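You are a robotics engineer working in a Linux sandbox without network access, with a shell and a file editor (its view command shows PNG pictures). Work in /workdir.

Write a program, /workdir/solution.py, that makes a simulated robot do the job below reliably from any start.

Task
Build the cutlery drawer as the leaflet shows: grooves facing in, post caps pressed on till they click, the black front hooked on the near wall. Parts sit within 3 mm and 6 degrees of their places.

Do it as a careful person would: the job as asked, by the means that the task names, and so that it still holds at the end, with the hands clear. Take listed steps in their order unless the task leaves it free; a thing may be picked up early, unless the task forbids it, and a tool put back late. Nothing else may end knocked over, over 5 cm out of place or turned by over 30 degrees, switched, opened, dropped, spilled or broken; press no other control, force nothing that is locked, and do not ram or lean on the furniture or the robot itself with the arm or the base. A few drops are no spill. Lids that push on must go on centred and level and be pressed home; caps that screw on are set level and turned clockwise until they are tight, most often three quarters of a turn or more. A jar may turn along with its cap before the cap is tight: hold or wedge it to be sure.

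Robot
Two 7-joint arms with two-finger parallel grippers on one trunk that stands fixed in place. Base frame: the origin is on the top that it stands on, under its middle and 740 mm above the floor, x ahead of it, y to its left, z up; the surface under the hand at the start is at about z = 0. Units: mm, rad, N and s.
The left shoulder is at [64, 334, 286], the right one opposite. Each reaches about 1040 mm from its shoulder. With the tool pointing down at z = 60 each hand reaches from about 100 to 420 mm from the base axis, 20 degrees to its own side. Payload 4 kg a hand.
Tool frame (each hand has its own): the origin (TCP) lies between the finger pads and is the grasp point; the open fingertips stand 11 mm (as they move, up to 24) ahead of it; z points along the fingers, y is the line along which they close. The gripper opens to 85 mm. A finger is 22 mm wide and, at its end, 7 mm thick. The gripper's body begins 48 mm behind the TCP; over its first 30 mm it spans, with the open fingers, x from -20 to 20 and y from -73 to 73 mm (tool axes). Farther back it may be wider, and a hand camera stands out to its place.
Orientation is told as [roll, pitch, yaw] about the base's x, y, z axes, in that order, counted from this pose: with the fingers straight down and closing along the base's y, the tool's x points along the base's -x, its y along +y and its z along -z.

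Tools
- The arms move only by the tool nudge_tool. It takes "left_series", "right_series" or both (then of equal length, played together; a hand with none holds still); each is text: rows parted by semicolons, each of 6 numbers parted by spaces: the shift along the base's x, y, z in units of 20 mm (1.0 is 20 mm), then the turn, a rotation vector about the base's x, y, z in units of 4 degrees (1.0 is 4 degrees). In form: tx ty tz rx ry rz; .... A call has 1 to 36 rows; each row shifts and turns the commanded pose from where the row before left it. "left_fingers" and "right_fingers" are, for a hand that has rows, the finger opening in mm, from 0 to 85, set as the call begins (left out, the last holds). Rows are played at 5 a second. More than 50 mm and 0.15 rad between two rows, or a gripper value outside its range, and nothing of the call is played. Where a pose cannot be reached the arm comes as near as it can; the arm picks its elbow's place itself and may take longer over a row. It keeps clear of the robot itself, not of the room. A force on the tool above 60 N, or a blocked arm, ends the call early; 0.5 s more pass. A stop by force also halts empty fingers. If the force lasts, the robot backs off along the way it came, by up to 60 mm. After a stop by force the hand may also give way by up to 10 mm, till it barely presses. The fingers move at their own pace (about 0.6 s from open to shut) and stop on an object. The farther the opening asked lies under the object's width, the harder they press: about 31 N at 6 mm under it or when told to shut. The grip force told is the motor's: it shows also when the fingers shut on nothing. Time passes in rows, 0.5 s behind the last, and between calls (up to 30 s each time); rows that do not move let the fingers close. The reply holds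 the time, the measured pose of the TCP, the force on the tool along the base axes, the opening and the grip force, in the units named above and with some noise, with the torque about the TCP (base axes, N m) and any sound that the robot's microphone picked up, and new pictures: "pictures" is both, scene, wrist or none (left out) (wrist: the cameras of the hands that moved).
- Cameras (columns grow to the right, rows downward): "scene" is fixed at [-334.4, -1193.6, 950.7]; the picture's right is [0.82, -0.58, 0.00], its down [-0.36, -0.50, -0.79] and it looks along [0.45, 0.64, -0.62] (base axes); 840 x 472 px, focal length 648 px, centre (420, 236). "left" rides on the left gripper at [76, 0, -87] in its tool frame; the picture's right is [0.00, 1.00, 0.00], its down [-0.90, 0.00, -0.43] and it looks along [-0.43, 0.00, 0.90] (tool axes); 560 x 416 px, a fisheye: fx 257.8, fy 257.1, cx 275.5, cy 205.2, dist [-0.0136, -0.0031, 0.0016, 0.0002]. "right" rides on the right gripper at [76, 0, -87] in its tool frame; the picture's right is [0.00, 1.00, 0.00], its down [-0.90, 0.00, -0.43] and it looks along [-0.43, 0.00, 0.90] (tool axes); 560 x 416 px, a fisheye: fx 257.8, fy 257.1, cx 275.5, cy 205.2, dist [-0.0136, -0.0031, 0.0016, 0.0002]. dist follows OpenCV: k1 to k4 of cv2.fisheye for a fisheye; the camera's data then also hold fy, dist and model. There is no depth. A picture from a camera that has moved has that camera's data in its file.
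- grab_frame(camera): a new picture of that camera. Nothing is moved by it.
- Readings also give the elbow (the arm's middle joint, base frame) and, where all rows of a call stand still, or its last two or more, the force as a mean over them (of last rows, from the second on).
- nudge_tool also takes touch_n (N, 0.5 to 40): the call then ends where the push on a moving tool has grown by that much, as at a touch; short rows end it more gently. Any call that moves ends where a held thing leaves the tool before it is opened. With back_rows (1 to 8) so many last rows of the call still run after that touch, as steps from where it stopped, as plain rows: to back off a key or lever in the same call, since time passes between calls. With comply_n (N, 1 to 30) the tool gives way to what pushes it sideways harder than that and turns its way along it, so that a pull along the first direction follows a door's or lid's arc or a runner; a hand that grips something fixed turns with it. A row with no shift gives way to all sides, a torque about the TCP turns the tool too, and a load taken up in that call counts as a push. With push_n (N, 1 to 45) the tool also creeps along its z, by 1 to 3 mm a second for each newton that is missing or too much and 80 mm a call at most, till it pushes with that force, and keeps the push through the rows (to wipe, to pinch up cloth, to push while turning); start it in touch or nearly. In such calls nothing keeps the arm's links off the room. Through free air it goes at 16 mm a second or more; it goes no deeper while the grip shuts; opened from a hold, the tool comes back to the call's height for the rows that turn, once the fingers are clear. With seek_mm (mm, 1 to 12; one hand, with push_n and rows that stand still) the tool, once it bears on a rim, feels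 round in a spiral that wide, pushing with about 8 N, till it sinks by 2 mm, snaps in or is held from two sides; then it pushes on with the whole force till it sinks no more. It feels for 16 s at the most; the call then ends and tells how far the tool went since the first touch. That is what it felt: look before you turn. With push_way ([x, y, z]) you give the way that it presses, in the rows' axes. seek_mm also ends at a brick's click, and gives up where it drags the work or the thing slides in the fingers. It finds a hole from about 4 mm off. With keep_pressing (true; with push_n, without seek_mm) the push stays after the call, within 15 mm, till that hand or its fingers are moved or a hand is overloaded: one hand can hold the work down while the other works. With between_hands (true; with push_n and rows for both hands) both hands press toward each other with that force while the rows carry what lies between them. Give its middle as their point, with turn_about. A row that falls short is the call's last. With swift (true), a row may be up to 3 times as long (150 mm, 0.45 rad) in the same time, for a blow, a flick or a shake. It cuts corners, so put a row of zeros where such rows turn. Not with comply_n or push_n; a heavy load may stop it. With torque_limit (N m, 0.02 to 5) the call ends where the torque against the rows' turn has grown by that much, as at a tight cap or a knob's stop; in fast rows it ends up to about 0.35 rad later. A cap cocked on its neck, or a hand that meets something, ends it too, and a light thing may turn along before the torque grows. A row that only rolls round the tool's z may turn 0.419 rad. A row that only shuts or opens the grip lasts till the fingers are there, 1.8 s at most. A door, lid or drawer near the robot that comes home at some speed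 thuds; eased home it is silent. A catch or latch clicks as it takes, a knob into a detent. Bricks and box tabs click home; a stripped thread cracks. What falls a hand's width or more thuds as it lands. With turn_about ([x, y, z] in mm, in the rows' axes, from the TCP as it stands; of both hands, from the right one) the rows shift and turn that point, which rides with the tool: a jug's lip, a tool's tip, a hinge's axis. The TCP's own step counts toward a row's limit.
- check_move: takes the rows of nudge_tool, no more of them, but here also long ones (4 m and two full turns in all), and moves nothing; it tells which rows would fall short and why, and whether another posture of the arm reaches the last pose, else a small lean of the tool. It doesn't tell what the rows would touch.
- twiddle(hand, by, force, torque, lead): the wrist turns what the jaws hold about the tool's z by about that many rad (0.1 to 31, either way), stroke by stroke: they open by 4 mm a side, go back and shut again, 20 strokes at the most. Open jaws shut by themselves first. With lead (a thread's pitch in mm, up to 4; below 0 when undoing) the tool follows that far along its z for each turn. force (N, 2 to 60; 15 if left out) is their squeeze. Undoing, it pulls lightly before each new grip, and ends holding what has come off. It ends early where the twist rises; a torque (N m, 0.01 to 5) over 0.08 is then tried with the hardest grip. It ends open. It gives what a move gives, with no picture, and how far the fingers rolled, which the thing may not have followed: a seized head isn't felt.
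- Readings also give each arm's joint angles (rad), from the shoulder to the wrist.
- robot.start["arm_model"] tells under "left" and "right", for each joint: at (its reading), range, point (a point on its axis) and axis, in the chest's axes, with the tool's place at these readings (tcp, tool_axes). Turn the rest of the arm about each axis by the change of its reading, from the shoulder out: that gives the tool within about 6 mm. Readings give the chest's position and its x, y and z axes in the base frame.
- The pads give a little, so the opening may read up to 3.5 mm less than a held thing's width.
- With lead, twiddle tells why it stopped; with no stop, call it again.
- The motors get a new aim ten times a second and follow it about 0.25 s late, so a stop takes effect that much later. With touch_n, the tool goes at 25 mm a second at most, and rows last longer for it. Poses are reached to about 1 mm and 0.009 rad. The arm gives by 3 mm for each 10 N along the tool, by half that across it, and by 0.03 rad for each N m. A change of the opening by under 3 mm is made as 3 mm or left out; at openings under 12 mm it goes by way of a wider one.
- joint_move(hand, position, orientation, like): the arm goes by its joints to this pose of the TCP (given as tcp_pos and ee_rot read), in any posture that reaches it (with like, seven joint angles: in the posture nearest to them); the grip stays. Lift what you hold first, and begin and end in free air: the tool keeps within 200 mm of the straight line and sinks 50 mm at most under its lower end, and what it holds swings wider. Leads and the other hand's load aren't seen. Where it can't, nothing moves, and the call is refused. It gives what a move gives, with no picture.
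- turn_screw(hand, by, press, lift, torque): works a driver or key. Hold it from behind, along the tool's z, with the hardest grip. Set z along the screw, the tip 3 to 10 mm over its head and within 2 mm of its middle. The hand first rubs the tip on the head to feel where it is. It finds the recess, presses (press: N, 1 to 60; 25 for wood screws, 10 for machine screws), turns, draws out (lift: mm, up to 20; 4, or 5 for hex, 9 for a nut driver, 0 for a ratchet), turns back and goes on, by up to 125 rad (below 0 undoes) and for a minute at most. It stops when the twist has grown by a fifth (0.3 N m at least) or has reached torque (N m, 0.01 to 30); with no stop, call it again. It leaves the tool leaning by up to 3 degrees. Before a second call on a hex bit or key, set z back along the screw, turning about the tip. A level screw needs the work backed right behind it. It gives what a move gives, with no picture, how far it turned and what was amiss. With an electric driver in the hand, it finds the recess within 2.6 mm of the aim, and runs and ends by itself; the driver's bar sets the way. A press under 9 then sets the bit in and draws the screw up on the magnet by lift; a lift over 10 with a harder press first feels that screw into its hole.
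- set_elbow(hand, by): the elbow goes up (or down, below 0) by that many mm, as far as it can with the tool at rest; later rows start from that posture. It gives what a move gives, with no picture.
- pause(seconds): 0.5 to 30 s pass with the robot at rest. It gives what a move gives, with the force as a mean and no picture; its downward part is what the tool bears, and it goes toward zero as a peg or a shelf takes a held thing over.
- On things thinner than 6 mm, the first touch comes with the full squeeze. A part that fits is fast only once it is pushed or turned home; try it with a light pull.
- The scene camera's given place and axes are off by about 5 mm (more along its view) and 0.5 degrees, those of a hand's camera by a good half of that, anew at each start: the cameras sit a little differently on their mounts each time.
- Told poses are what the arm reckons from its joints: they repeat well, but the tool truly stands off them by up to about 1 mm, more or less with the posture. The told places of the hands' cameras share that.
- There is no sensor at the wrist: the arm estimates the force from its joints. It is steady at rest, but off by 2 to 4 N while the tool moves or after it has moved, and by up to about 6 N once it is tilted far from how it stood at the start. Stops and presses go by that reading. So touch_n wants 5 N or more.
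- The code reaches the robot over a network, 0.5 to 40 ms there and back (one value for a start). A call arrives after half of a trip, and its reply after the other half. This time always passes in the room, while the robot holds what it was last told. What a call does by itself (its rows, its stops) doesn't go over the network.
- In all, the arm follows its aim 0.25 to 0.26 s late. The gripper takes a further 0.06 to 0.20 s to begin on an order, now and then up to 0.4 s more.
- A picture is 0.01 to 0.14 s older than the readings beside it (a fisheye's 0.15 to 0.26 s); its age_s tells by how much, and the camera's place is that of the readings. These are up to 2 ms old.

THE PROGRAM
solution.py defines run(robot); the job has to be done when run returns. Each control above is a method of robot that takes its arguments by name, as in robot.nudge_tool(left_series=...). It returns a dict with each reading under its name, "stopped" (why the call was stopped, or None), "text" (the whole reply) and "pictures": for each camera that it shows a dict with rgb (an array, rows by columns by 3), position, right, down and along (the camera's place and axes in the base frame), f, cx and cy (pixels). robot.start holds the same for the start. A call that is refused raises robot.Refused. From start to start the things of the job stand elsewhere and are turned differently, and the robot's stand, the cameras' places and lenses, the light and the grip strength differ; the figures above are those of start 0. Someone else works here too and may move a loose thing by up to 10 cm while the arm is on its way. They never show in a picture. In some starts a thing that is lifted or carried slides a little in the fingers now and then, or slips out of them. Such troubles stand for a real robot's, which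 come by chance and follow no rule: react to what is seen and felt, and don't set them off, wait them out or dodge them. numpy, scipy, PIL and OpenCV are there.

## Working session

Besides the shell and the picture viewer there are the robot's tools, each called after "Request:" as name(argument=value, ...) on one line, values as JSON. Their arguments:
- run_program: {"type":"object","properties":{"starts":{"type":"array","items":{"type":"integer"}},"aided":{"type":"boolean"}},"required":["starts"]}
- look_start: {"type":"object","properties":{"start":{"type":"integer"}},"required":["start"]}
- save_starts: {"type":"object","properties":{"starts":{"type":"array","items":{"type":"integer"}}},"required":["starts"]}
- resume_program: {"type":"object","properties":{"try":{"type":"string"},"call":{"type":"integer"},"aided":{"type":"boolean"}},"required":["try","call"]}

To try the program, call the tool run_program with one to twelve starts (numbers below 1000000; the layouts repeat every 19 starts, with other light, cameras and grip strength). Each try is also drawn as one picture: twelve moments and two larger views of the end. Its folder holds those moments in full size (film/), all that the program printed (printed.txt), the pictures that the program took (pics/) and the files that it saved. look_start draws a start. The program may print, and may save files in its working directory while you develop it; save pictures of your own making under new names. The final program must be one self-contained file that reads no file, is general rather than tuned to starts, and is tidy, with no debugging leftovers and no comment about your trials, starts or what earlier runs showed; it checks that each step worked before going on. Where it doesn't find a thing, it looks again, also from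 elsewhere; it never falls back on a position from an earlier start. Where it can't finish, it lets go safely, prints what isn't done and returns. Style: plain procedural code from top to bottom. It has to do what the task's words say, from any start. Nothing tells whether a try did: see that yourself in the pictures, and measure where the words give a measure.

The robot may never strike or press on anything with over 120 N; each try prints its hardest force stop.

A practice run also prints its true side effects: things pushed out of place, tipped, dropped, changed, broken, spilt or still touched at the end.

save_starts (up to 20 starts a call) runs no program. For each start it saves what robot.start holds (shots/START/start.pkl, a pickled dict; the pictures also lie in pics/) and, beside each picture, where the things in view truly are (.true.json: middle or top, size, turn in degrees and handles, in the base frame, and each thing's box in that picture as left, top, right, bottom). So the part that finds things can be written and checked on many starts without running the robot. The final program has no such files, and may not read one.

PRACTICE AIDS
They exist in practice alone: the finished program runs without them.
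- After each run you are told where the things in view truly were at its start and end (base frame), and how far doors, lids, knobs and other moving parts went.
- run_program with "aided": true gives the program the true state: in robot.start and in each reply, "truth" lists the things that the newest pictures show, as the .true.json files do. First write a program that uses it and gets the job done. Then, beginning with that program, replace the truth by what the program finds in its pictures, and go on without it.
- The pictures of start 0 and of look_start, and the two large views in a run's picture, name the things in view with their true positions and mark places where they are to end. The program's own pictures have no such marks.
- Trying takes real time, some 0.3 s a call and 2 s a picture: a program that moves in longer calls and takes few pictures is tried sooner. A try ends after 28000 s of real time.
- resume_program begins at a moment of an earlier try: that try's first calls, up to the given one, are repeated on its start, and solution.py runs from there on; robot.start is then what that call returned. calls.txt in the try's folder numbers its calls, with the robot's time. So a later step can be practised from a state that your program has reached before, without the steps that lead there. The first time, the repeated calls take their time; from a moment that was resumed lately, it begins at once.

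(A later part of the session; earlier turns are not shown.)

Request:
run_program(starts=[122,123,124,125,126,127,128,129,130,131,132,133], aided=true)

```text
start 122: the program ran to its end; ended at 1500 s after 736 calls; force stops 0; side effects: none; picture: runs/031_start122/film.png
truly, at the start (base frame, mm): long drawer wall middle [290.0, 45.0, 34.0], turned -90.0 degrees; short drawer wall middle [260.0, -480.0, 34.0], turned 180.0 degrees; drawer bin middle [413.0, -540.0, 28.0], turned -84.0 degrees; long drawer wall middle [345.0, 45.0, 34.0], turned -90.0 degrees; short drawer wall middle [260.0, -524.0, 34.0], turned 180.0 degrees; drawer bin middle [253.0, -754.0, 28.0], turned -67.0 degrees; long divider middle [400.0, 45.0, 25.0], turned -90.0 degrees; cross divider middle [260.0, -568.0, 25.0], turned 0.0 degrees; cross divider middle [260.0, -612.0, 25.0], turned 0.0 degrees; cross divider middle [260.0, -656.0, 25.0], turned 0.0 degrees; hook-on drawer front middle [212.0, 45.0, 44.0], turned -90.0 degrees; post cap middle [142.0, -183.0, 8.0], turned -72.0 degrees; post cap middle [208.0, -260.0, 8.0], turned -95.0 degrees; post cap middle [127.0, -231.0, 8.0], turned -22.0 degrees; post cap middle [138.0, -389.0, 8.0], turned 156.0 degrees; carton leaflet middle [576.0, -515.0, 133.0], turned 90.0 degrees
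truly, at the end (base frame, mm): long drawer wall middle [430.0, -280.0, 42.0], turned -90.0 degrees; short drawer wall middle [340.0, -410.0, 42.0], turned -180.0 degrees; drawer bin middle [384.0, -311.0, 40.0], turned -90.0 degrees; long drawer wall middle [249.0, -279.0, 42.0], turned 90.0 degrees; short drawer wall middle [340.0, -150.0, 42.0], turned 0.0 degrees; drawer bin middle [295.0, -248.0, 40.0], turned -90.0 degrees; long divider middle [340.0, -280.0, 33.0], turned -90.0 degrees; cross divider middle [340.0, -280.0, 33.0], turned 0.0 degrees; cross divider middle [340.0, -344.0, 33.0], turned 0.0 degrees; hook-on drawer front middle [212.0, 45.0, 44.0], turned -90.0 degrees; post cap middle [142.0, -183.0, 8.0], turned -72.0 degrees; post cap middle [430.0, -410.0, 80.0], turned 31.0 degrees; drawer leaflet middle [584.0, 16.0, 133.0], turned -91.0 degrees; side sprayer middle [423.0, 350.0, 73.0], turned -90.0 degrees; deck flange middle [285.0, 375.0, 7.0], turned -90.0 degrees; trim bell middle [200.0, 375.0, 17.0], turned -90.0 degrees
Setback: the left hand did not get there (stopped in row 5 (left hand): the held thing left the tool; the commanded pose is now the measured one)
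Setback: the cross divider does not go into its place
Setback: dropped on purpose
Setback: the post cap is not found where it was lost
Setback: the post cap is not in the fingers
time is up

start 123: the program ran to its end; ended at 868 s after 418 calls; force stops 0; side effects: none; picture: runs/031_start123/film.png
truly, at the start (base frame, mm): long drawer wall middle [340.0, 495.0, 34.0], turned -90.0 degrees; short drawer wall middle [310.0, -30.0, 34.0], turned 180.0 degrees; drawer bin middle [448.0, -88.0, 28.0], turned 1.0 degrees; long drawer wall middle [395.0, 495.0, 34.0], turned -90.0 degrees; short drawer wall middle [310.0, -74.0, 34.0], turned 180.0 degrees; drawer bin middle [460.0, -310.0, 28.0], turned 167.0 degrees; long divider middle [450.0, 495.0, 25.0], turned -90.0 degrees; cross divider middle [310.0, -118.0, 25.0], turned 0.0 degrees; cross divider middle [310.0, -162.0, 25.0], turned 0.0 degrees; cross divider middle [310.0, -206.0, 25.0], turned 0.0 degrees; hook-on drawer front middle [262.0, 495.0, 44.0], turned -90.0 degrees; post cap middle [161.0, 169.0, 8.0], turned -54.0 degrees; post cap middle [235.0, 280.0, 8.0], turned -95.0 degrees; post cap middle [245.0, 85.0, 8.0], turned -60.0 degrees; post cap middle [183.0, 56.0, 8.0], turned 136.0 degrees; side sprayer middle [473.0, 800.0, 73.0], turned -90.0 degrees
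truly, at the end (base frame, mm): long drawer wall middle [481.0, 171.0, 42.0], turned -90.0 degrees; short drawer wall middle [158.0, -90.0, 30.0], turned 90.0 degrees; drawer bin middle [448.0, -88.0, 28.0], turned 1.0 degrees; long drawer wall middle [300.0, 169.0, 42.0], turned 90.0 degrees; short drawer wall middle [323.0, -10.0, 25.0], turned -179.0 degrees; drawer bin middle [460.0, -310.0, 28.0], turned 167.0 degrees; long divider middle [450.0, 495.0, 25.0], turned -90.0 degrees; cross divider middle [303.0, -118.0, 25.0], turned -1.0 degrees; cross divider middle [310.0, -162.0, 25.0], turned 0.0 degrees; cross divider middle [310.0, -206.0, 25.0], turned 0.0 degrees; hook-on drawer front middle [262.0, 495.0, 44.0], turned -90.0 degrees; post cap middle [161.0, 169.0, 8.0], turned -54.0 degrees; post cap middle [235.0, 280.0, 8.0], turned -95.0 degrees; post cap middle [245.0, 85.0, 8.0], turned -60.0 degrees; post cap middle [183.0, 56.0, 8.0], turned 136.0 degrees; drawer bottom middle [390.0, 170.0, 40.0], turned -90.0 degrees
Setback: dropped on purpose
Setback: the fingers met something on their way to the fallen short wall
Setback: the fingers met something on their way to the fallen short wall
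Setback: the fingers met something on their way to the fallen short wall
Setback: the fingers met something on their way to the fallen short wall
Setback: the fingers met something on their way to the fallen short wall
Setback: the fingers met something on their way to the fallen short wall
Setback: the fingers met something on their way to the fallen short wall
Setback: the fingers met something on their way to the fallen short wall
Setback: the fingers met something on their way to the fallen short wall
Setback: the fingers met something on their way to the fallen short wall
Setback: the fingers met something on their way to the fallen short wall
Not done: the fingers met something on their way to the fallen short wall

start 124: the program ran to its end; ended at 1253 s after 628 calls; force stops 0; side effects: dr cross is still touched; picture: runs/031_start124/film.png
truly, at the start (base frame, mm): long drawer wall middle [340.0, 495.0, 34.0], turned -90.0 degrees; short drawer wall middle [310.0, -30.0, 34.0], turned 180.0 degrees; drawer bin middle [375.0, -308.0, 28.0], turned -91.0 degrees; long drawer wall middle [395.0, 495.0, 34.0], turned -90.0 degrees; short drawer wall middle [310.0, -74.0, 34.0], turned 180.0 degrees; drawer bin middle [462.0, -172.0, 28.0], turned -52.0 degrees; long divider middle [450.0, 495.0, 25.0], turned -90.0 degrees; cross divider middle [310.0, -118.0, 25.0], turned 0.0 degrees; cross divider middle [310.0, -162.0, 25.0], turned 0.0 degrees; cross divider middle [310.0, -206.0, 25.0], turned 0.0 degrees; hook-on drawer front middle [262.0, 495.0, 44.0], turned -90.0 degrees; post cap middle [137.0, 142.0, 8.0], turned -5.0 degrees; post cap middle [236.0, 276.0, 8.0], turned -84.0 degrees; post cap middle [185.0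, 169.0, 8.0], turned -104.0 degrees; post cap middle [247.0, 190.0, 8.0], turned -104.0 degrees; drawer bottom middle [390.0, 170.0, 40.0], turned -90.0 degrees
truly, at the end (base frame, mm): long drawer wall middle [300.0, 171.0, 42.0], turned 90.0 degrees; short drawer wall middle [390.0, 40.0, 42.0], turned -180.0 degrees; drawer bin middle [375.0, -308.0, 28.0], turned -91.0 degrees; long drawer wall middle [480.0, 170.0, 42.0], turned -90.0 degrees; short drawer wall middle [389.0, 300.0, 42.0], turned 0.0 degrees; drawer bin middle [462.0, -172.0, 28.0], turned -52.0 degrees; long divider middle [390.0, 171.0, 33.0], turned -90.0 degrees; cross divider middle [311.0, -207.0, 25.0], turned 0.0 degrees; cross divider middle [391.0, 107.0, 33.0], turned -1.0 degrees; cross divider middle [344.0, 179.0, 188.0], turned 173.0 degrees; hook-on drawer front middle [262.0, 495.0, 44.0], turned -90.0 degrees; post cap middle [137.0, 142.0, 8.0], turned -5.0 degrees; post cap middle [471.0, -351.0, 8.0], turned 40.0 degrees; post cap middle [185.0, 169.0, 8.0], turned -104.0 degrees; post cap middle [247.0, 190.0, 8.0], turned -104.0 degrees; drawer bottom middle [390.0, 170.0, 40.0], turned -90.0 degrees
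Setback: dropped on purpose
Setback: dropped on purpose
Setback: dropped on purpose
time is up

start 125: the program ran to its end; ended at 1504 s after 772 calls; force stops 0; side effects: none; picture: runs/031_start125/film.png
truly, at the start (base frame, mm): long drawer wall middle [340.0, 495.0, 34.0], turned -90.0 degrees; short drawer wall middle [310.0, -30.0, 34.0], turned 180.0 degrees; drawer bin middle [472.0, -185.0, 28.0], turned 9.0 degrees; long drawer wall middle [395.0, 495.0, 34.0], turned -90.0 degrees; short drawer wall middle [310.0, -74.0, 34.0], turned 180.0 degrees; drawer bin middle [387.0, -320.0, 28.0], turned -179.0 degrees; long divider middle [450.0, 495.0, 25.0], turned -90.0 degrees; cross divider middle [310.0, -118.0, 25.0], turned 0.0 degrees; cross divider middle [310.0, -162.0, 25.0], turned 0.0 degrees; cross divider middle [310.0, -206.0, 25.0], turned 0.0 degrees; hook-on drawer front middle [262.0, 495.0, 44.0], turned -90.0 degrees; post cap middle [178.0, 145.0, 8.0], turned -99.0 degrees; post cap middle [242.0, 233.0, 8.0], turned -143.0 degrees; post cap middle [251.0, 129.0, 8.0], turned -76.0 degrees; post cap middle [214.0, 63.0, 8.0], turned -129.0 degrees; drawer bottom middle [390.0, 170.0, 40.0], turned -90.0 degrees
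truly, at the end (base frame, mm): long drawer wall middle [299.0, 170.0, 42.0], turned 90.0 degrees; short drawer wall middle [389.0, 39.0, 42.0], turned 180.0 degrees; drawer bin middle [434.0, 138.0, 40.0], turned 90.0 degrees; long drawer wall middle [480.0, 169.0, 42.0], turned -90.0 degrees; short drawer wall middle [389.0, 299.0, 42.0], turned 0.0 degrees; drawer bin middle [345.0, 201.0, 40.0], turned -90.0 degrees; long divider middle [389.0, 169.0, 33.0], turned -90.0 degrees; cross divider middle [389.0, 169.0, 33.0], turned 0.0 degrees; cross divider middle [389.0, 233.0, 33.0], turned 0.0 degrees; cross divider middle [389.0, 105.0, 33.0], turned 0.0 degrees; hook-on drawer front middle [262.0, 495.0, 44.0], turned -90.0 degrees; post cap middle [479.0, 39.0, 80.0], turned -129.0 degrees; post cap middle [299.0, 39.0, 80.0], turned -73.0 degrees; post cap middle [479.0, 299.0, 80.0], turned -46.0 degrees; drawer bottom middle [389.0, 169.0, 40.0], turned -90.0 degrees; carton leaflet middle [637.0, -67.0, 133.0], turned 90.0 degrees
Setback: the right hand did not get there (stopped in row 7 (right hand): the held thing left the tool; the commanded pose is now the measured one)
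Setback: dropped on purpose
Setback: the post cap is not found where it was lost
Setback: dropped on purpose
Setback: dropped on purpose
Setback: a post cap is missing
Setback: no hand can take the post cap straight to its place
time is up

start 126: the program ran to its end; ended at 1502 s after 761 calls; force stops 0; side effects: none; picture: runs/031_start126/film.png
truly, at the start (base frame, mm): long drawer wall middle [340.0, 495.0, 34.0], turned -90.0 degrees; short drawer wall middle [310.0, -30.0, 34.0], turned 180.0 degrees; drawer bin middle [464.0, -142.0, 28.0], turned -84.0 degrees; long drawer wall middle [394.0, 460.0, 34.0], turned -90.0 degrees; short drawer wall middle [310.0, -74.0, 34.0], turned 180.0 degrees; drawer bin middle [448.0, -282.0, 28.0], turned -180.0 degrees; long divider middle [450.0, 495.0, 25.0], turned -90.0 degrees; cross divider middle [310.0, -118.0, 25.0], turned 0.0 degrees; cross divider middle [310.0, -162.0, 25.0], turned 0.0 degrees; cross divider middle [310.0, -206.0, 25.0], turned 0.0 degrees; hook-on drawer front middle [262.0, 495.0, 44.0], turned -90.0 degrees; post cap middle [161.0, 238.0, 8.0], turned -84.0 degrees; post cap middle [239.0, 241.0, 8.0], turned 156.0 degrees; post cap middle [189.0, 178.0, 8.0], turned -96.0 degrees; post cap middle [213.0, 37.0, 8.0], turned -101.0 degrees; drawer bottom middle [390.0, 170.0, 40.0], turned -90.0 degrees
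truly, at the end (base frame, mm): long drawer wall middle [299.0, 170.0, 42.0], turned 90.0 degrees; short drawer wall middle [388.0, 39.0, 42.0], turned 180.0 degrees; drawer bin middle [345.0, 202.0, 40.0], turned -90.0 degrees; long drawer wall middle [480.0, 169.0, 42.0], turned -90.0 degrees; short drawer wall middle [390.0, 300.0, 42.0], turned 0.0 degrees; drawer bin middle [434.0, 138.0, 40.0], turned -90.0 degrees; long divider middle [389.0, 169.0, 33.0], turned -90.0 degrees; cross divider middle [389.0, 170.0, 33.0], turned 0.0 degrees; cross divider middle [389.0, 105.0, 33.0], turned 0.0 degrees; cross divider middle [390.0, 234.0, 33.0], turned 0.0 degrees; hook-on drawer front middle [262.0, 495.0, 44.0], turned -90.0 degrees; post cap middle [299.0, 40.0, 80.0], turned -79.0 degrees; post cap middle [479.0, 40.0, 80.0], turned 7.0 degrees; post cap middle [480.0, 300.0, 80.0], turned -6.0 degrees; post cap middle [356.0, 138.0, 20.0], turned -105.0 degrees; side sprayer middle [473.0, 800.0, 73.0], turned -90.0 degrees
Setback: dropped on purpose
Setback: dropped on purpose
Setback: the post cap is not found where it was lost
Setback: dropped on purpose
Setback: dropped on purpose
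Setback: no hand can take the post cap straight to its place
time is up

start 127: the program ran to its end; ended at 1253 s after 635 calls; force stops 0; side effects: dr cross is still touched; picture: runs/031_start127/film.png
truly, at the start (base frame, mm): long drawer wall middle [340.0, 495.0, 34.0], turned -90.0 degrees; short drawer wall middle [310.0, -30.0, 34.0], turned 180.0 degrees; drawer bin middle [462.0, -76.0, 28.0], turned 19.0 degrees; long drawer wall middle [395.0, 495.0, 34.0], turned -90.0 degrees; short drawer wall middle [310.0, -74.0, 34.0], turned 180.0 degrees; drawer bin middle [346.0, -304.0, 28.0], turned 165.0 degrees; long divider middle [450.0, 495.0, 25.0], turned -90.0 degrees; cross divider middle [310.0, -118.0, 25.0], turned 0.0 degrees; cross divider middle [310.0, -162.0, 25.0], turned 0.0 degrees; cross divider middle [310.0, -206.0, 25.0], turned 0.0 degrees; hook-on drawer front middle [262.0, 495.0, 44.0], turned -90.0 degrees; post cap middle [193.0, 260.0, 8.0], turned -90.0 degrees; post cap middle [171.0, 165.0, 8.0], turned -93.0 degrees; post cap middle [242.0, 152.0, 8.0], turned -122.0 degrees; post cap middle [260.0, 219.0, 8.0], turned -4.0 degrees; drawer bottom middle [390.0, 170.0, 40.0], turned -90.0 degrees
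truly, at the end (base frame, mm): long drawer wall middle [300.0, 171.0, 42.0], turned 90.0 degrees; short drawer wall middle [390.0, 39.0, 42.0], turned 180.0 degrees; drawer bin middle [462.0, -76.0, 28.0], turned 19.0 degrees; long drawer wall middle [481.0, 168.0, 42.0], turned -90.0 degrees; short drawer wall middle [391.0, 300.0, 42.0], turned 0.0 degrees; drawer bin middle [156.0, -25.0, 28.0], turned -90.0 degrees; long divider middle [391.0, 169.0, 33.0], turned -90.0 degrees; cross divider middle [310.0, -118.0, 25.0], turned 0.0 degrees; cross divider middle [391.0, 114.0, 93.0], turned -1.0 degrees; cross divider middle [309.0, -206.0, 25.0], turned -1.0 degrees; hook-on drawer front middle [262.0, 495.0, 44.0], turned -90.0 degrees; post cap middle [470.0, -351.0, 8.0], turned -110.0 degrees; post cap middle [171.0, 165.0, 8.0], turned -93.0 degrees; post cap middle [242.0, 152.0, 8.0], turned -122.0 degrees; post cap middle [260.0, 219.0, 8.0], turned -4.0 degrees; drawer bottom middle [390.0, 170.0, 40.0], turned -90.0 degrees
Setback: dropped on purpose
Setback: the short wall is not in the fingers
Setback: dropped on purpose
time is up

start 128: the program ran to its end; ended at 1502 s after 745 calls; force stops 0; side effects: none; picture: runs/031_start128/film.png
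truly, at the start (base frame, mm): long drawer wall middle [340.0, 495.0, 34.0], turned -90.0 degrees; short drawer wall middle [310.0, -30.0, 34.0], turned 180.0 degrees; drawer bin middle [464.0, -33.0, 28.0], turned 12.0 degrees; long drawer wall middle [395.0, 495.0, 34.0], turned -90.0 degrees; short drawer wall middle [310.0, -74.0, 34.0], turned 180.0 degrees; drawer bin middle [465.0, -249.0, 28.0], turned 111.0 degrees; long divider middle [450.0, 495.0, 25.0], turned -90.0 degrees; cross divider middle [310.0, -118.0, 25.0], turned 0.0 degrees; cross divider middle [310.0, -162.0, 25.0], turned 0.0 degrees; cross divider middle [310.0, -206.0, 25.0], turned 0.0 degrees; hook-on drawer front middle [262.0, 495.0, 44.0], turned -90.0 degrees; post cap middle [249.0, 251.0, 8.0], turned 123.0 degrees; post cap middle [189.0, 267.0, 8.0], turned -90.0 degrees; post cap middle [220.0, 162.0, 8.0], turned 25.0 degrees; post cap middle [230.0, 90.0, 8.0], turned -97.0 degrees; drawer bottom middle [390.0, 170.0, 40.0], turned -90.0 degrees
truly, at the end (base frame, mm): long drawer wall middle [300.0, 169.0, 42.0], turned 90.0 degrees; short drawer wall middle [389.0, 39.0, 42.0], turned 180.0 degrees; drawer bin middle [346.0, 201.0, 40.0], turned 90.0 degrees; long drawer wall middle [481.0, 170.0, 42.0], turned -90.0 degrees; short drawer wall middle [389.0, 300.0, 42.0], turned 0.0 degrees; drawer bin middle [433.0, 138.0, 40.0], turned -90.0 degrees; long divider middle [389.0, 170.0, 33.0], turned -90.0 degrees; cross divider middle [389.0, 170.0, 33.0], turned 0.0 degrees; cross divider middle [389.0, 105.0, 33.0], turned 0.0 degrees; cross divider middle [389.0, 234.0, 33.0], turned 0.0 degrees; hook-on drawer front middle [262.0, 495.0, 44.0], turned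 -90.0 degrees; post cap middle [249.0, 251.0, 8.0], turned 123.0 degrees; post cap middle [480.0, 39.0, 80.0], turned -9.0 degrees; side sprayer middle [473.0, 800.0, 73.0], turned -90.0 degrees; trim bell middle [250.0, 825.0, 17.0], turned -90.0 degrees; deck flange middle [335.0, 825.0, 7.0], turned -90.0 degrees
Setback: the cross divider is not in the fingers
Setback: the bin is not in the fingers
Setback: dropped on purpose
Setback: dropped on purpose
Setback: the post cap is not found where it was lost
Setback: dropped on purpose
Setback: the post cap is not found where it was lost
time is up

start 129: the program ran to its end; ended at 1250 s after 614 calls; force stops 0; side effects: dr cross is still touched; picture: runs/031_start129/film.png
truly, at the start (base frame, mm): long drawer wall middle [289.0, 77.0, 34.0], turned -89.0 degrees; short drawer wall middle [260.0, -480.0, 34.0], turned 180.0 degrees; drawer bin middle [399.0, -510.0, 28.0], turned 11.0 degrees; long drawer wall middle [345.0, 45.0, 34.0], turned -90.0 degrees; short drawer wall middle [260.0, -524.0, 34.0], turned 180.0 degrees; drawer bin middle [256.0, -790.0, 28.0], turned 1.0 degrees; long divider middle [400.0, 45.0, 25.0], turned -90.0 degrees; cross divider middle [260.0, -568.0, 25.0], turned 0.0 degrees; cross divider middle [260.0, -612.0, 25.0], turned 0.0 degrees; cross divider middle [260.0, -656.0, 25.0], turned 0.0 degrees; hook-on drawer front middle [212.0, 45.0, 44.0], turned -90.0 degrees; post cap middle [125.0, -190.0, 8.0], turned 103.0 degrees; post cap middle [199.0, -155.0, 8.0], turned 52.0 degrees; post cap middle [189.0, -210.0, 8.0], turned -100.0 degrees; post cap middle [167.0, -315.0, 8.0], turned -95.0 degrees; carton leaflet middle [576.0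, -515.0, 133.0], turned 90.0 degrees
truly, at the end (base frame, mm): long drawer wall middle [430.0, -281.0, 42.0], turned -90.0 degrees; short drawer wall middle [339.0, -410.0, 42.0], turned 180.0 degrees; drawer bin middle [399.0, -510.0, 28.0], turned 11.0 degrees; long drawer wall middle [249.0, -279.0, 42.0], turned 90.0 degrees; short drawer wall middle [339.0, -150.0, 42.0], turned 0.0 degrees; drawer bin middle [256.0, -790.0, 28.0], turned 1.0 degrees; long divider middle [339.0, -280.0, 33.0], turned 90.0 degrees; cross divider middle [231.0, -149.0, 129.0], turned 153.0 degrees; cross divider middle [339.0, -344.0, 33.0], turned -1.0 degrees; cross divider middle [339.0, -280.0, 33.0], turned -1.0 degrees; hook-on drawer front middle [212.0, 45.0, 44.0], turned -90.0 degrees; post cap middle [125.0, -190.0, 8.0], turned 103.0 degrees; post cap middle [199.0, -155.0, 8.0], turned 52.0 degrees; post cap middle [189.0, -210.0, 8.0], turned -100.0 degrees; post cap middle [167.0, -315.0, 8.0], turned -95.0 degrees; drawer bottom middle [339.0, -280.0, 40.0], turned -90.0 degrees
Setback: dropped on purpose
Setback: dropped on purpose
Setback: the long wall does not go into its place
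Setback: dropped on purpose
Setback: dropped on purpose
time is up

start 130: the program ran to its end; ended at 1251 s after 637 calls; force stops 0; side effects: none; picture: runs/031_start130/film.png
truly, at the start (base frame, mm): long drawer wall middle [340.0, 495.0, 34.0], turned -90.0 degrees; short drawer wall middle [310.0, -30.0, 34.0], turned 180.0 degrees; drawer bin middle [465.0, -97.0, 28.0], turned 104.0 degrees; long drawer wall middle [505.0, 517.0, 30.0], turned -89.0 degrees; short drawer wall middle [310.0, -74.0, 34.0], turned 180.0 degrees; drawer bin middle [448.0, -201.0, 28.0], turned 11.0 degrees; long divider middle [450.0, 495.0, 25.0], turned -90.0 degrees; cross divider middle [310.0, -118.0, 25.0], turned 0.0 degrees; cross divider middle [310.0, -162.0, 25.0], turned 0.0 degrees; cross divider middle [310.0, -206.0, 25.0], turned 0.0 degrees; hook-on drawer front middle [262.0, 495.0, 44.0], turned -90.0 degrees; post cap middle [172.0, 246.0, 8.0], turned 3.0 degrees; post cap middle [167.0, 183.0, 8.0], turned -116.0 degrees; post cap middle [198.0, 130.0, 8.0], turned -112.0 degrees; post cap middle [257.0, 29.0, 8.0], turned 84.0 degrees; drawer leaflet middle [647.0, 396.0, 133.0], turned -89.0 degrees
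truly, at the end (base frame, mm): long drawer wall middle [300.0, 170.0, 42.0], turned 90.0 degrees; short drawer wall middle [390.0, 40.0, 42.0], turned -180.0 degrees; drawer bin middle [465.0, -96.0, 28.0], turned 104.0 degrees; long drawer wall middle [480.0, 169.0, 42.0], turned -90.0 degrees; short drawer wall middle [390.0, 301.0, 42.0], turned 0.0 degrees; drawer bin middle [448.0, -200.0, 28.0], turned 12.0 degrees; long divider middle [390.0, 170.0, 33.0], turned 90.0 degrees; cross divider middle [390.0, 170.0, 33.0], turned 180.0 degrees; cross divider middle [390.0, 106.0, 33.0], turned -180.0 degrees; cross divider middle [310.0, -206.0, 25.0], turned 0.0 degrees; hook-on drawer front middle [262.0, 495.0, 44.0], turned -90.0 degrees; post cap middle [172.0, 246.0, 8.0], turned 3.0 degrees; post cap middle [167.0, 183.0, 8.0], turned -116.0 degrees; post cap middle [471.0, -352.0, 8.0], turned 67.0 degrees; post cap middle [257.0, 29.0, 8.0], turned 84.0 degrees; side sprayer middle [473.0, 800.0, 73.0], turned -90.0 degrees
Setback: dropped on purpose
Setback: dropped on purpose
Setback: dropped on purpose
Setback: dropped on purpose
Setback: the left hand did not get there (it fell short)
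time is up

start 131: the program ran to its end; ended at 652 s after 321 calls; force stops 0; side effects: none; picture: runs/031_start131/film.png
truly, at the start (base frame, mm): long drawer wall middle [340.0, 495.0, 34.0], turned -90.0 degrees; short drawer wall middle [310.0, -30.0, 34.0], turned 180.0 degrees; drawer bin middle [122.0, 74.0, 28.0], turned -18.0 degrees; long drawer wall middle [395.0, 495.0, 34.0], turned -90.0 degrees; short drawer wall middle [310.0, -74.0, 34.0], turned 180.0 degrees; drawer bin middle [452.0, -292.0, 28.0], turned -74.0 degrees; long divider middle [450.0, 495.0, 25.0], turned -90.0 degrees; cross divider middle [310.0, -118.0, 25.0], turned 0.0 degrees; cross divider middle [310.0, -162.0, 25.0], turned 0.0 degrees; cross divider middle [310.0, -206.0, 25.0], turned 0.0 degrees; hook-on drawer front middle [262.0, 495.0, 44.0], turned -90.0 degrees; post cap middle [223.0, 282.0, 8.0], turned 40.0 degrees; post cap middle [215.0, 230.0, 8.0], turned -7.0 degrees; post cap middle [256.0, 138.0, 8.0], turned -107.0 degrees; post cap middle [216.0, 84.0, 8.0], turned -68.0 degrees; drawer leaflet middle [632.0, 463.0, 133.0], turned -89.0 degrees
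truly, at the end (base frame, mm): long drawer wall middle [300.0, 172.0, 42.0], turned 90.0 degrees; short drawer wall middle [391.0, 41.0, 42.0], turned -180.0 degrees; drawer bin middle [122.0, 74.0, 28.0], turned -18.0 degrees; long drawer wall middle [480.0, 169.0, 42.0], turned -90.0 degrees; short drawer wall middle [390.0, 301.0, 42.0], turned 0.0 degrees; drawer bin middle [452.0, -292.0, 28.0], turned -74.0 degrees; long divider middle [506.0, 465.0, 3.0], turned -89.0 degrees; cross divider middle [310.0, -118.0, 25.0], turned 0.0 degrees; cross divider middle [310.0, -162.0, 25.0], turned 0.0 degrees; cross divider middle [310.0, -206.0, 25.0], turned 0.0 degrees; hook-on drawer front middle [262.0, 495.0, 44.0], turned -90.0 degrees; post cap middle [223.0, 282.0, 8.0], turned 40.0 degrees; post cap middle [215.0, 230.0, 8.0], turned -7.0 degrees; post cap middle [256.0, 138.0, 8.0], turned -107.0 degrees; post cap middle [216.0, 84.0, 8.0], turned -68.0 degrees; drawer leaflet middle [632.0, 463.0, 133.0], turned -89.0 degrees
Setback: the left hand did not get there (stopped in row 5 (left hand): the held thing left the tool; the commanded pose is now the measured one)
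Setback: no hand can stand the fallen long divider up
Setback: no hand can stand the fallen long divider up
Setback: no hand can stand the fallen long divider up
Setback: no hand can stand the fallen long divider up
Setback: no hand can stand the fallen long divider up
Setback: no hand can stand the fallen long divider up
Setback: no hand can stand the fallen long divider up
Setback: no hand can stand the fallen long divider up
Setback: no hand can stand the fallen long divider up
Setback: no hand can stand the fallen long divider up
Setback: no hand can stand the fallen long divider up
Not done: no hand can stand the fallen long divider up

start 132: the program ran to its end; ended at 1500 s after 747 calls; force stops 0; side effects: none; picture: runs/031_start132/film.png
truly, at the start (base frame, mm): long drawer wall middle [290.0, 45.0, 34.0], turned -90.0 degrees; short drawer wall middle [260.0, -480.0, 34.0], turned 180.0 degrees; drawer bin middle [414.0, -518.0, 28.0], turned 13.0 degrees; long drawer wall middle [345.0, 45.0, 34.0], turned -90.0 degrees; short drawer wall middle [260.0, -524.0, 34.0], turned 180.0 degrees; drawer bin middle [408.0, -734.0, 28.0], turned -149.0 degrees; long divider middle [400.0, 45.0, 25.0], turned -90.0 degrees; cross divider middle [260.0, -568.0, 25.0], turned 0.0 degrees; cross divider middle [260.0, -612.0, 25.0], turned 0.0 degrees; cross divider middle [260.0, -656.0, 25.0], turned 0.0 degrees; hook-on drawer front middle [212.0, 45.0, 44.0], turned -90.0 degrees; post cap middle [154.0, -163.0, 8.0], turned -162.0 degrees; post cap middle [202.0, -158.0, 8.0], turned -86.0 degrees; post cap middle [162.0, -265.0, 8.0], turned 36.0 degrees; post cap middle [150.0, -328.0, 8.0], turned -76.0 degrees; drawer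 leaflet middle [584.0, -20.0, 133.0], turned -90.0 degrees
truly, at the end (base frame, mm): long drawer wall middle [430.0, -281.0, 42.0], turned -90.0 degrees; short drawer wall middle [340.0, -150.0, 42.0], turned 0.0 degrees; drawer bin middle [296.0, -248.0, 40.0], turned 90.0 degrees; long drawer wall middle [249.0, -280.0, 42.0], turned 90.0 degrees; short drawer wall middle [338.0, -410.0, 42.0], turned 180.0 degrees; drawer bin middle [384.0, -313.0, 40.0], turned -90.0 degrees; long divider middle [340.0, -281.0, 33.0], turned -91.0 degrees; cross divider middle [339.0, -345.0, 33.0], turned 0.0 degrees; cross divider middle [340.0, -281.0, 33.0], turned 0.0 degrees; cross divider middle [340.0, -216.0, 33.0], turned 0.0 degrees; hook-on drawer front middle [212.0, 45.0, 44.0], turned -90.0 degrees; post cap middle [250.0, -150.0, 80.0], turned -162.0 degrees; post cap middle [429.0, -410.0, 80.0], turned -162.0 degrees; post cap middle [430.0, -150.0, 80.0], turned 96.0 degrees; side sprayer middle [423.0, 350.0, 73.0], turned -90.0 degrees; soap pump middle [425.0, 400.0, 34.0], turned -90.0 degrees
Setback: dropped on purpose
Setback: dropped on purpose
Setback: the post cap is not found where it was lost
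Setback: dropped on purpose
Setback: a post cap is missing
time is up

start 133: the program ran to its end; ended at 1500 s after 747 calls; force stops 0; side effects: none; picture: runs/031_start133/film.png
truly, at the start (base frame, mm): long drawer wall middle [290.0, 45.0, 34.0], turned -90.0 degrees; short drawer wall middle [260.0, -480.0, 34.0], turned 180.0 degrees; drawer bin middle [404.0, -544.0, 28.0], turned 1.0 degrees; long drawer wall middle [345.0, 45.0, 34.0], turned -90.0 degrees; short drawer wall middle [260.0, -524.0, 34.0], turned 180.0 degrees; drawer bin middle [316.0, -754.0, 28.0], turned -170.0 degrees; long divider middle [400.0, 45.0, 25.0], turned -90.0 degrees; cross divider middle [260.0, -568.0, 25.0], turned 0.0 degrees; cross divider middle [260.0, -612.0, 25.0], turned 0.0 degrees; cross divider middle [260.0, -656.0, 25.0], turned 0.0 degrees; hook-on drawer front middle [212.0, 45.0, 44.0], turned -90.0 degrees; post cap middle [183.0, -135.0, 8.0], turned -37.0 degrees; post cap middle [167.0, -263.0, 8.0], turned -142.0 degrees; post cap middle [129.0, -199.0, 8.0], turned -96.0 degrees; post cap middle [155.0, -422.0, 8.0], turned -99.0 degrees; drawer leaflet middle [602.0, -77.0, 133.0], turned -91.0 degrees
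truly, at the end (base frame, mm): long drawer wall middle [249.0, -280.0, 42.0], turned 90.0 degrees; short drawer wall middle [340.0, -411.0, 42.0], turned -180.0 degrees; drawer bin middle [295.0, -249.0, 40.0], turned 90.0 degrees; long drawer wall middle [430.0, -280.0, 42.0], turned -90.0 degrees; short drawer wall middle [339.0, -150.0, 42.0], turned 0.0 degrees; drawer bin middle [385.0, -313.0, 40.0], turned -90.0 degrees; long divider middle [339.0, -280.0, 33.0], turned -90.0 degrees; cross divider middle [339.0, -280.0, 33.0], turned 0.0 degrees; cross divider middle [339.0, -217.0, 33.0], turned 0.0 degrees; cross divider middle [340.0, -345.0, 33.0], turned 0.0 degrees; hook-on drawer front middle [212.0, 45.0, 44.0], turned -90.0 degrees; post cap middle [430.0, -272.0, 80.0], turned -34.0 degrees; post cap middle [294.0, -313.0, 20.0], turned -139.0 degrees; post cap middle [429.0, -150.0, 80.0], turned -37.0 degrees; post cap middle [155.0, -422.0, 8.0], turned -99.0 degrees; drawer bottom middle [340.0, -280.0, 40.0], turned -90.0 degrees
Setback: the right hand did not get there (stopped in row 5 (right hand): the held thing left the tool; the commanded pose is now the measured one)
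Setback: the long wall has slid in the fingers
Setback: the left hand did not get there (stopped in row 10 (left hand): the held thing left the tool; the commanded pose is now the measured one)
Setback: dropped on purpose
Setback: the post cap is not found where it was lost
Setback: dropped on purpose
time is up
```

```bash
cd /workdir; python dev/ev2.py 031_start123 031_start131 031_start124 031_start127 031_start129 031_start130 | cut -c1-260
```

```text
--- 031_start123 early
drill pc t85: !no way to turn it False 
   v18 L pc[246 84 7] (6 6 82) s1.08 T d[1 -1 0] t0 z0-15
2 sw t243: DROP 
   v37 L sw[323 -7 27] (-1 45 45) s1.33 T d[1 -1 0] t45 z0-53 R:sw l10 sd-1 
   v41 L sw[157 -90 30] (0 0 90) s1.34 T d[0 0 0] t0 z0-60 
   v45 L sw[323 -9 25] (-0 50 40) s1.32 T d[0 0 1] t51 z2-49 R:sw r10 <<the fingers met something on their way to the fallen sw>> 
   v49 L sw[323 -9 25] (-0 51 39) s1.33 T d[0 0 0] t51 z2-49 R:sw r10 <<the fingers met something on their way to the fallen sw>> 
   v53 L sw[323 -9 25] (-0 50 40) s1.33 T d[0 0 1] t51 z2-49 R:sw r10 <<the fingers met something on their way to the fallen sw>> 
   v57 L sw[323 -9 25] (-0 51 39) s1.33 T d[0 0 1] t51 z2-49 R:sw r10 <<the fingers met something on their way to the fallen sw>> 
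   v61 L sw[323 -9 25] (-0 50 40) s1.33 T d[0 0 0] t51 z2-49 R:sw r10 <<the fingers met something on their way to the fallen sw>> 
   v65 L sw[323 -9 25] (-0 51 39) s1.33 T d[0 0 0] t51 z2-49 R:sw r10 <<the fingers met something on their way to the fallen sw>> 
   v69 L sw[323 -9 25] (-0 50 40) s1.33 T d[0 0 1] t51 z2-49 R:sw r10 <<the fingers met something on their way to the fallen sw>> 
   v73 L sw[323 -9 25] (-0 51 39) s1.33 T d[0 0 0] t51 z2-49 R:sw r10 <<the fingers met something on their way to the fallen sw>> 
   v77 L sw[323 -9 25] (-0 51 39) s1.33 T d[0 0 1] t51 z2-49 R:sw r10 <<the fingers met something on their way to the fallen sw>> 
   v81 L sw[323 -9 25] (-0 51 39) s1.33 T d[0 0 0] t51 z2-49 R:sw r10 <<the fingers met something on their way to the fallen sw>> 
   v85 L sw[323 -9 25] (-0 51 39) s1.33 T d[0 0 0] t51 z2-49 R:sw r10 <<the fingers met something on their way to the fallen sw>>
--- 031_start131 late
4 ld t319: <<the left hand did not get there (stopped in row 5 (left hand): the held thing left the tool>> 
   v44 L ld[506 465 2] (0 -89 1) s1.22 T d[0 0 0] t90 z0-6 <<no hand can stand the fallen ld up>> 
   v48 L ld[506 465 3] (0 -90 -0) s1.23 T d[0 0 0] t90 z0-6 <<no hand can stand the fallen ld up>> 
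   v52 L ld[506 465 3] (0 -90 -0) s1.24 T d[0 0 0] t90 z0-6 <<no hand can stand the fallen ld up>> 
   v56 L ld[506 465 3] (0 -89 1) s1.22 T d[0 0 0] t90 z0-6 <<no hand can stand the fallen ld up>> 
   v60 L ld[506 465 3] (0 -90 -0) s1.26 T d[0 0 0] t90 z0-6 <<no hand can stand the fallen ld up>> 
   v64 L ld[506 465 3] (0 -90 0) s1.25 T d[0 0 0] t90 z0-6 <<no hand can stand the fallen ld up>> 
   v68 L ld[506 465 2] (0 -89 1) s1.26 T d[0 0 0] t90 z0-6 <<no hand can stand the fallen ld up>> 
   v72 L ld[506 465 3] (0 -89 1) s1.21 T d[0 0 0] t90 z0-6 <<no hand can stand the fallen ld up>> 
   v76 L ld[506 465 2] (0 -89 1) s1.24 T d[0 0 0] t90 z0-6 <<no hand can stand the fallen ld up>> 
   v80 L ld[506 465 3] (0 -90 0) s1.24 T d[0 0 0] t90 z0-6 <<no hand can stand the fallen ld up>> 
   v84 L ld[506 465 3] (0 -90 0) s1.23 T d[0 0 0] t90 z0-6 <<no hand can stand the fallen ld up>>
--- 031_start124 early
drill pc t83: !turn False sd11 
   v18 L pc[157 -30 7] (-3 1 -87) s1.18 T d[0 0 0] t180 z0-15 !turn True sd0 
   v22 L pc[155 -23 7] (-0 1 -89) s1.2 T d[0 0 0] t180 z0-15 
   v26 L pc[155 -23 7] (1 1 -89) s1.2 T d[0 0 -1] t180 z0-15 R:pc r24 sd1 
   v30 L pc[468 -344 11] (-86 -0 4) s1.03 T d[0 -1 -1] t84 z-4-28 R:pc r24 sd2 
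   v34 L pc[470 -351 7] (-2 6 84) s1.25 T d[-1 0 -1] t0 z0-15
3 sw t548: DROP 
   v58 L sw[340 13 28] (0 -22 68) s1.25 T d[0 1 0] t22 z-1-59 R:sw l10 sd1 
   v62 L sw[310 -30 34] (-0 0 90) s1.15 T d[-1 0 0] t0 z4-64
5 cd t801: DROP 
   v81 L cd[330 -88 18] (-0 -90 -0) s1.21 T d[0 0 0] t90 z16-22 R:cd l6 sd0 
   v85 L cd[311 -206 24] (0 0 90) s1.11 T d[0 0 0] t0 z4-46 
   v89 L cd[330 -88 18] (-0 -90 -0) s1.25 T d[0 0 0] t90 z16-22 R:cd l42 R:cd r6 sd0 
   v93 L cd[310 -117 24] (-0 -0 90) s1.12 T d[0 1 0] t0 z4-46
6 cd t1142: DROP 
   v107 L cd[322 -53 18] (-0 -89 1) s1.27 T d[0 0 0] t90 z16-22 R:cd l42 R:cd r6
--- 031_start127 early
drill pc t78: !turn False sd2 
   v18 L pc[463 -279 11] (20 -70 0) s1.04 T d[0 0 0] t90 z-5-28 !turn True sd3 
   v22 L pc[469 -286 7] (-1 -2 -88) s1.2 T d[1 0 -1] t180 z0-15 
   v26 L pc[469 -285 7] (-0 0 -89) s1.15 T d[0 0 -1] t180 z0-15 R:pc l24 <<the fingers met something on their way to the fallen pc>>
0 lw t252: 
   v30 L pc[456 -313 99] (-50 -30 23) s0.43 
   v34 L pc[414 -336 6] (-2 -0 -88) s1.21 T d[0 0 -1] t180 z0-15 R:pc r24 sd2 
   v38 L pc[469 -347 10] (-75 -1 14) s1.08 T d[0 0 -1] t84 z-4-28 R:pc r24 sd4 
   v42 L pc[469 -350 6] (1 6 84) s1.19 T d[0 0 -1] t0 z0-15
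3 sw t587: DROP 
   v67 L sw[300 -49 21] (0 90 0) s1.24 T d[0 0 0] t90 z16-26 R:sw l60 R:sw r10 <<sw is not in the fingers>> 
   v75 L sw[319 -25 35] (-0 -12 78) s1.18 T d[0 0 1] t12 z4-64 R:sw l10 sd-0 
   v79 L sw[308 -30 34] (-0 -0 90) s1.1 T d[0 0 0] t0 z4-64
5 cd t981: DROP 
   v98 L cd[316 -250 19] (-0 23 -67) s1.25 T d[0 0 0] t157 z0-41 R:b r55 sd-0 
   v102 L b[155 -25 27] (0 -0 90) s1.29 T d[0 0 0] t0 z0-56 
   v106 L cd[316 -267 1] (0 -88 2) s1.27 T d[-1 0 -1] t90 z0-6 R:cd l42 R:cd r6 sd0 
   v110 L cd[309 -205 24] (-0 -0 90) s1.13 T d[0 1 0] t0 z4-46
--- 031_start129 early
drill pc t84: !turn False <<the fingers met something on their way to the fallen pc>>
0 lw t120: DROP 
   v23 L lw[314 27 46] (-0 0 90) s1.2 T d[0 0 0] t0 z16-76 R:lw r10 sd0 
   v27 L lw[290 77 34] (-0 -0 90) s1.15 T d[0 0 0] t0 z4-64
1 lw t370: DROP 
   v41 L lw[344 47 34] (-0 -0 90) s1.19 T d[0 0 0] t0 z4-64 <<lw does not go into its place>> sd-1
4 ld t695: DROP 
   v69 L ld[377 43 19] (-0 -89 1) s1.21 T d[0 0 0] t90 z16-22 R:ld r42 R:ld l6 sd-0 
   v73 L ld[400 45 25] (-0 0 90) s1.13 T d[0 0 0] t0 z4-46
5 cd t949: DROP 
   v87 L cd[260 -500 18] (-1 88 2) s1.25 T d[0 -1 0] t90 z16-22 R:cd r42 R:cd l6 sd-0 
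   v91 L cd[105 -84 20] (0 0 90) s1.07 T d[0 0 0] t0 z0-42
--- 031_start130 early
drill pc t80: !turn False sd-0 
   v18 L pc[466 -347 11] (-84 -1 6) s1.1 T d[0 0 0] t84 z-4-28 !no way to turn it True 
   v22 L pc[465 -347 11] (-84 -1 6) s1.09 T d[0 0 0] t84 z-4-28 R:pc l24 sd6 
   v26 L pc[470 -353 7] (0 6 84) s1.18 T d[0 -1 -1] t0 z0-15
3 sw t432: DROP 
   v50 L sw[345 11 27] (-0 -25 65) s1.28 T d[0 0 -2] t25 z-1-58 R:sw l10 sd1 
   v54 L sw[310 -31 34] (-0 -0 90) s1.18 T d[0 0 0] t0 z4-64
4 ld t610: DROP 
   v68 L ld[435 436 36] (2 0 88) s1.2 T d[-2 1 0] t2 z12-62 R:ld l6 sd-0 
   v72 L ld[448 494 24] (0 -0 90) s1.08 T d[-1 0 0] t0 z4-46
5 cd t781: DROP 
   v86 L cd[345 -140 49] (0 -90 0) s1.21 T d[0 0 0] t90 z46-52 R:cd l42 R:cd r6 sd1 
   v90 L cd[309 -163 25] (-0 -0 90) s1.15 T d[0 0 1] t0 z4-46
6 cd t1029: DROP 
   v104 L cd[314 -23 23] (0 30 60) s1.21 T d[0 -1 0] t30 z4-43 R:cd r6 sd-0 
   v108 L cd[310 -117 25] (0 -0 90) s1.14 T d[-1 0 0] t0 z4-46
7 cd t1220: <<the left hand did not get there (it fell short)>>
```

```bash
cd /workdir; python dev/ev2.py 031_start122 031_start125 031_start126 031_start128 031_start132 031_start133 | cut -c1-200
```

```text
--- 031_start122 late
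1 lw t166: <<the left hand did not get there (stopped in row 5 (left hand): the held thing left the tool>> 
   v28 L lw[339 24 46] (-0 -0 90) s1.29 T d[0 0 0] t0 z16-76 R:lw l10 sd3 
   v32 L lw[346 44 34] (0 0 90) s1.14 T d[0 0 0] t0 z4-64
6 cd t601: <<cd does not go into its place>> sd-1
11 pc t937: DROP 
   v89 L pc[444 -131 7] (-8 23 -65) s0.55 
   v93 L pc[450 -131 7] (-2 -9 81) s0.64 
   v97 L pc[141 -183 5] (6 -4 83) s0.52 
   v101 L pc[140 -182 6] (-6 6 82) s0.57 
   v105 L pc[101 -372 13] (-70 17 -11) s0.48 
   v109 L pc[99 -373 13] (-16 17 -66) s0.46 T d[-200 -62 -6] t0 z12-27 <<pc is not found where it was lost>> <<pc is not in the fingers>> 
   v125 L pc[170 -298 10] (-82 7 4) s1.05 T d[0 1 -2] t84 z-4-28 R:pc l15 sd-1 
   v129 L pc[414 173 10] (89 0 1) s1.03 T d[0 -1 -2] t90 z-5-28 R:pc r24 sd5 
   v133 L pc[330 173 7] (4 0 86) s1.09 T d[0 0 0] t0 z0-15
--- 031_start125 late
9 b t609: <<the right hand did not get there (stopped in row 7 (right hand): the held thing left the tool>> 
   v67 L b[456 -63 28] (-0 -1 89) s1.3 T d[0 1 0] t0 z0-56
10 pc t714: DROP 
   v79 L pc[465 455 16] (-0 71 19) s-0.07 
   v83 L pc[465 455 17] (9 71 16) s0.19 
   v87 L pc[294 160 9] (-81 -0 9) s0.34 
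   v91 L pc[296 159 6] (-83 1 -7) s0.46 
   v95 L pc[401 391 121] (80 0 -10) s0.53 
   v99 L pc[413 382 123] (-85 0 5) s0.43 T d[65 182 100] t0 z16-31 <<pc is not found where it was lost>>
11 pc t999: DROP 
   v121 L pc[483 130 85] (-81 0 -9) s0.74 
   v125 L pc[481 130 80] (1 -1 88) s1.05 T d[0 0 0] t0 z72-87 R:pc r24 sd3 
   v129 L pc[468 -284 5] (-0 4 86) s1.06 T d[0 0 -2] t0 z0-15
12 pc t1195: DROP 
   v141 L pc[455 -81 10] (90 0 0) s1.15 T d[0 1 -1] t90 z-5-28 R:pc l24 sd2 
   v145 L pc[470 -285 6] (1 6 84) s1.08 T d[0 0 -2] t0 z0-15
13 pc t1357: <<a pc is missing>> <<no hand can take pc straight to its place>> 
   v163 L pc[359 -223 8] (-88 0 -2) s0.17 
   v167 L pc[360 -222 5] (-83 6 -5) s-0.06 
   v171 L pc[448 37 8] (-89 0 -1) s0.58 T d[-31 -2 -72] t0 z72-87
--- 031_start126 late
9 b t604: DROP 
   v66 L b[466 -60 28] (0 0 90) s1.29 T d[-1 0 0] t0 z0-56
10 pc t721: DROP 
   v78 L pc[454 302 12] (-81 -1 9) s0.44 
   v82 L pc[399 308 39] (13 35 51) s0.27 
   v86 L pc[291 169 5] (-82 1 8) s-0.07 
   v90 L pc[298 176 6] (-89 0 1) s0.1 
   v94 L pc[378 306 7] (-69 -0 -21) s0.47 
   v98 L pc[335 311 26] (51 -39 3) s0.54 T d[-20 173 7] t0 z12-27 <<pc is not found where it was lost>>
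11 pc t999: DROP 
   v124 L pc[300 209 78] (5 -3 84) s0.91 
   v128 L pc[300 209 79] (-3 3 86) s0.97 T d[0 0 0] t0 z72-87 R:pc r24 sd4 
   v132 L pc[468 -286 6] (1 5 85) s1.15 T d[-1 0 -1] t0 z0-15
12 pc t1230: DROP 
   v144 L pc[226 144 7] (5 1 85) s1.17 T d[-1 0 0] t0 z0-15
13 pc t1343: <<no hand can take pc straight to its place>> 
   v155 L pc[235 97 99] (-90 -0 -0) s0.35 
   v159 L pc[269 77 45] (-15 -70 -13) s0.44 
   v163 L pc[234 -144 105] (90 -0 -0) s0.37 
   v167 L pc[260 -174 6] (13 11 73) s-0.31 T d[-38 -214 -74] t0 z72-87
--- 031_start128 late
5 cd t368: <<cd is not in the fingers>> 
   v48 L cd[310 -161 24] (-0 0 90) s1.17 T d[0 0 0] t0 z4-46
9 b t682: <<b is not in the fingers>> 
   v75 L b[490 -320 27] (0 -0 90) s1.28 T d[0 0 -1] t0 z0-56 DROP 
   v84 L b[496 -163 28] (1 -1 89) s1.28 T d[-1 0 -1] t2 z0-59
10 pc t866: DROP 
   v96 L pc[155 47 97] (-52 30 22) s0.4 
   v100 L pc[111 25 8] (10 -7 78) s0.29 
   v104 L pc[107 26 5] (-3 -11 79) s0.19 
   v108 L pc[107 33 116] (62 17 -22) s0.42 
   v112 L pc[220 161 7] (-6 -1 84) s0.68 
   v116 L pc[220 161 7] (6 4 82) s0.67 T d[-121 -41 -17] t0 z16-31 <<pc is not found where it was lost>>
11 pc t1259: DROP 
   v139 L pc[498 285 7] (1 33 -57) s0.53 
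   v143 L pc[508 261 102] (-87 -0 3) s0.56 
   v147 L pc[352 304 10] (0 2 -88) s0.49 
   v151 L pc[319 317 31] (62 16 22) s0.67 
   v155 L pc[290 132 24] (60 8 -29) s0.59 
   v159 L pc[296 159 10] (12 -4 -77) s0.15 T d[-232 22 3] t180 z0-15 <<pc is not found where it was lost>>
--- 031_start132 late
8 b t579: DROP 
   v63 L b[390 -502 39] (90 0 0) s1.24 T d[0 0 0] t90 z0-79 R:b r55 sd1 
   v67 L b[102 -734 27] (-0 0 90) s1.3 T d[0 -1 0] t0 z0-56
10 pc t797: DROP 
   v82 L pc[201 -158 7] (2 7 82) s0.71 
   v86 L pc[201 -158 7] (-3 4 85) s0.69 
   v90 L pc[161 -265 7] (3 0 86) s0.7 
   v94 L pc[161 -265 6] (0 -3 87) s0.7 
   v98 L pc[102 -371 16] (-70 9 -18) s0.45 
   v102 L pc[98 -373 15] (22 -17 61) s0.49 T d[-202 -63 -5] t0 z12-27 <<pc is not found where it was lost>>
11 pc t1160: DROP 
   v124 L pc[249 -282 79] (-1 5 85) s1.03 T d[0 0 0] t0 z72-87 R:pc l24 sd2 
   v128 L pc[420 175 7] (4 2 85) s1.11 T d[-1 0 0] t0 z0-15
13 pc t1443: <<a pc is missing>>
--- 031_start133 late
0 lw t86: <<the right hand did not get there (stopped in row 5 (right hand): the held thing left the tool>> 
   v23 L lw[415 -258 16] (0 -89 1) s1.18 T d[0 0 -1] t90 z12-22 R:lw r60 R:lw l10 sd1 
   v27 L lw[292 46 31] (0 0 90) s1.11 T d[1 -1 -2] t180 z4-64
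1 lw t324: <<lw has slid in the fingers>> sd-0 <<the left hand did not get there (stopped in row 10 (left hand): the held thing left the tool>> 
   v45 L lw[241 -264 16] (1 -89 0) s1.2 T d[0 0 -1] t90 z12-22 R:lw l60 R:lw r10 sd-1 
   v49 L lw[290 45 33] (0 0 90) s1.19 T d[1 0 0] t0 z4-64
10 pc t1065: DROP 
   v99 L pc[155 -421 7] (-2 6 84) s0.73 
   v103 L pc[154 -421 6] (-5 5 83) s0.67 
   v107 L pc[182 -134 6] (-1 8 82) s0.68 
   v111 L pc[182 -135 7] (3 7 83) s0.66 
   v115 L pc[128 -198 6] (5 -1 85) s0.67 
   v119 L pc[128 -198 6] (8 -2 82) s0.68 T d[-165 113 -14] t0 z12-27 <<pc is not found where it was lost>>
11 pc t1416: DROP T d[-302 73 -74] t0 z72-87
```

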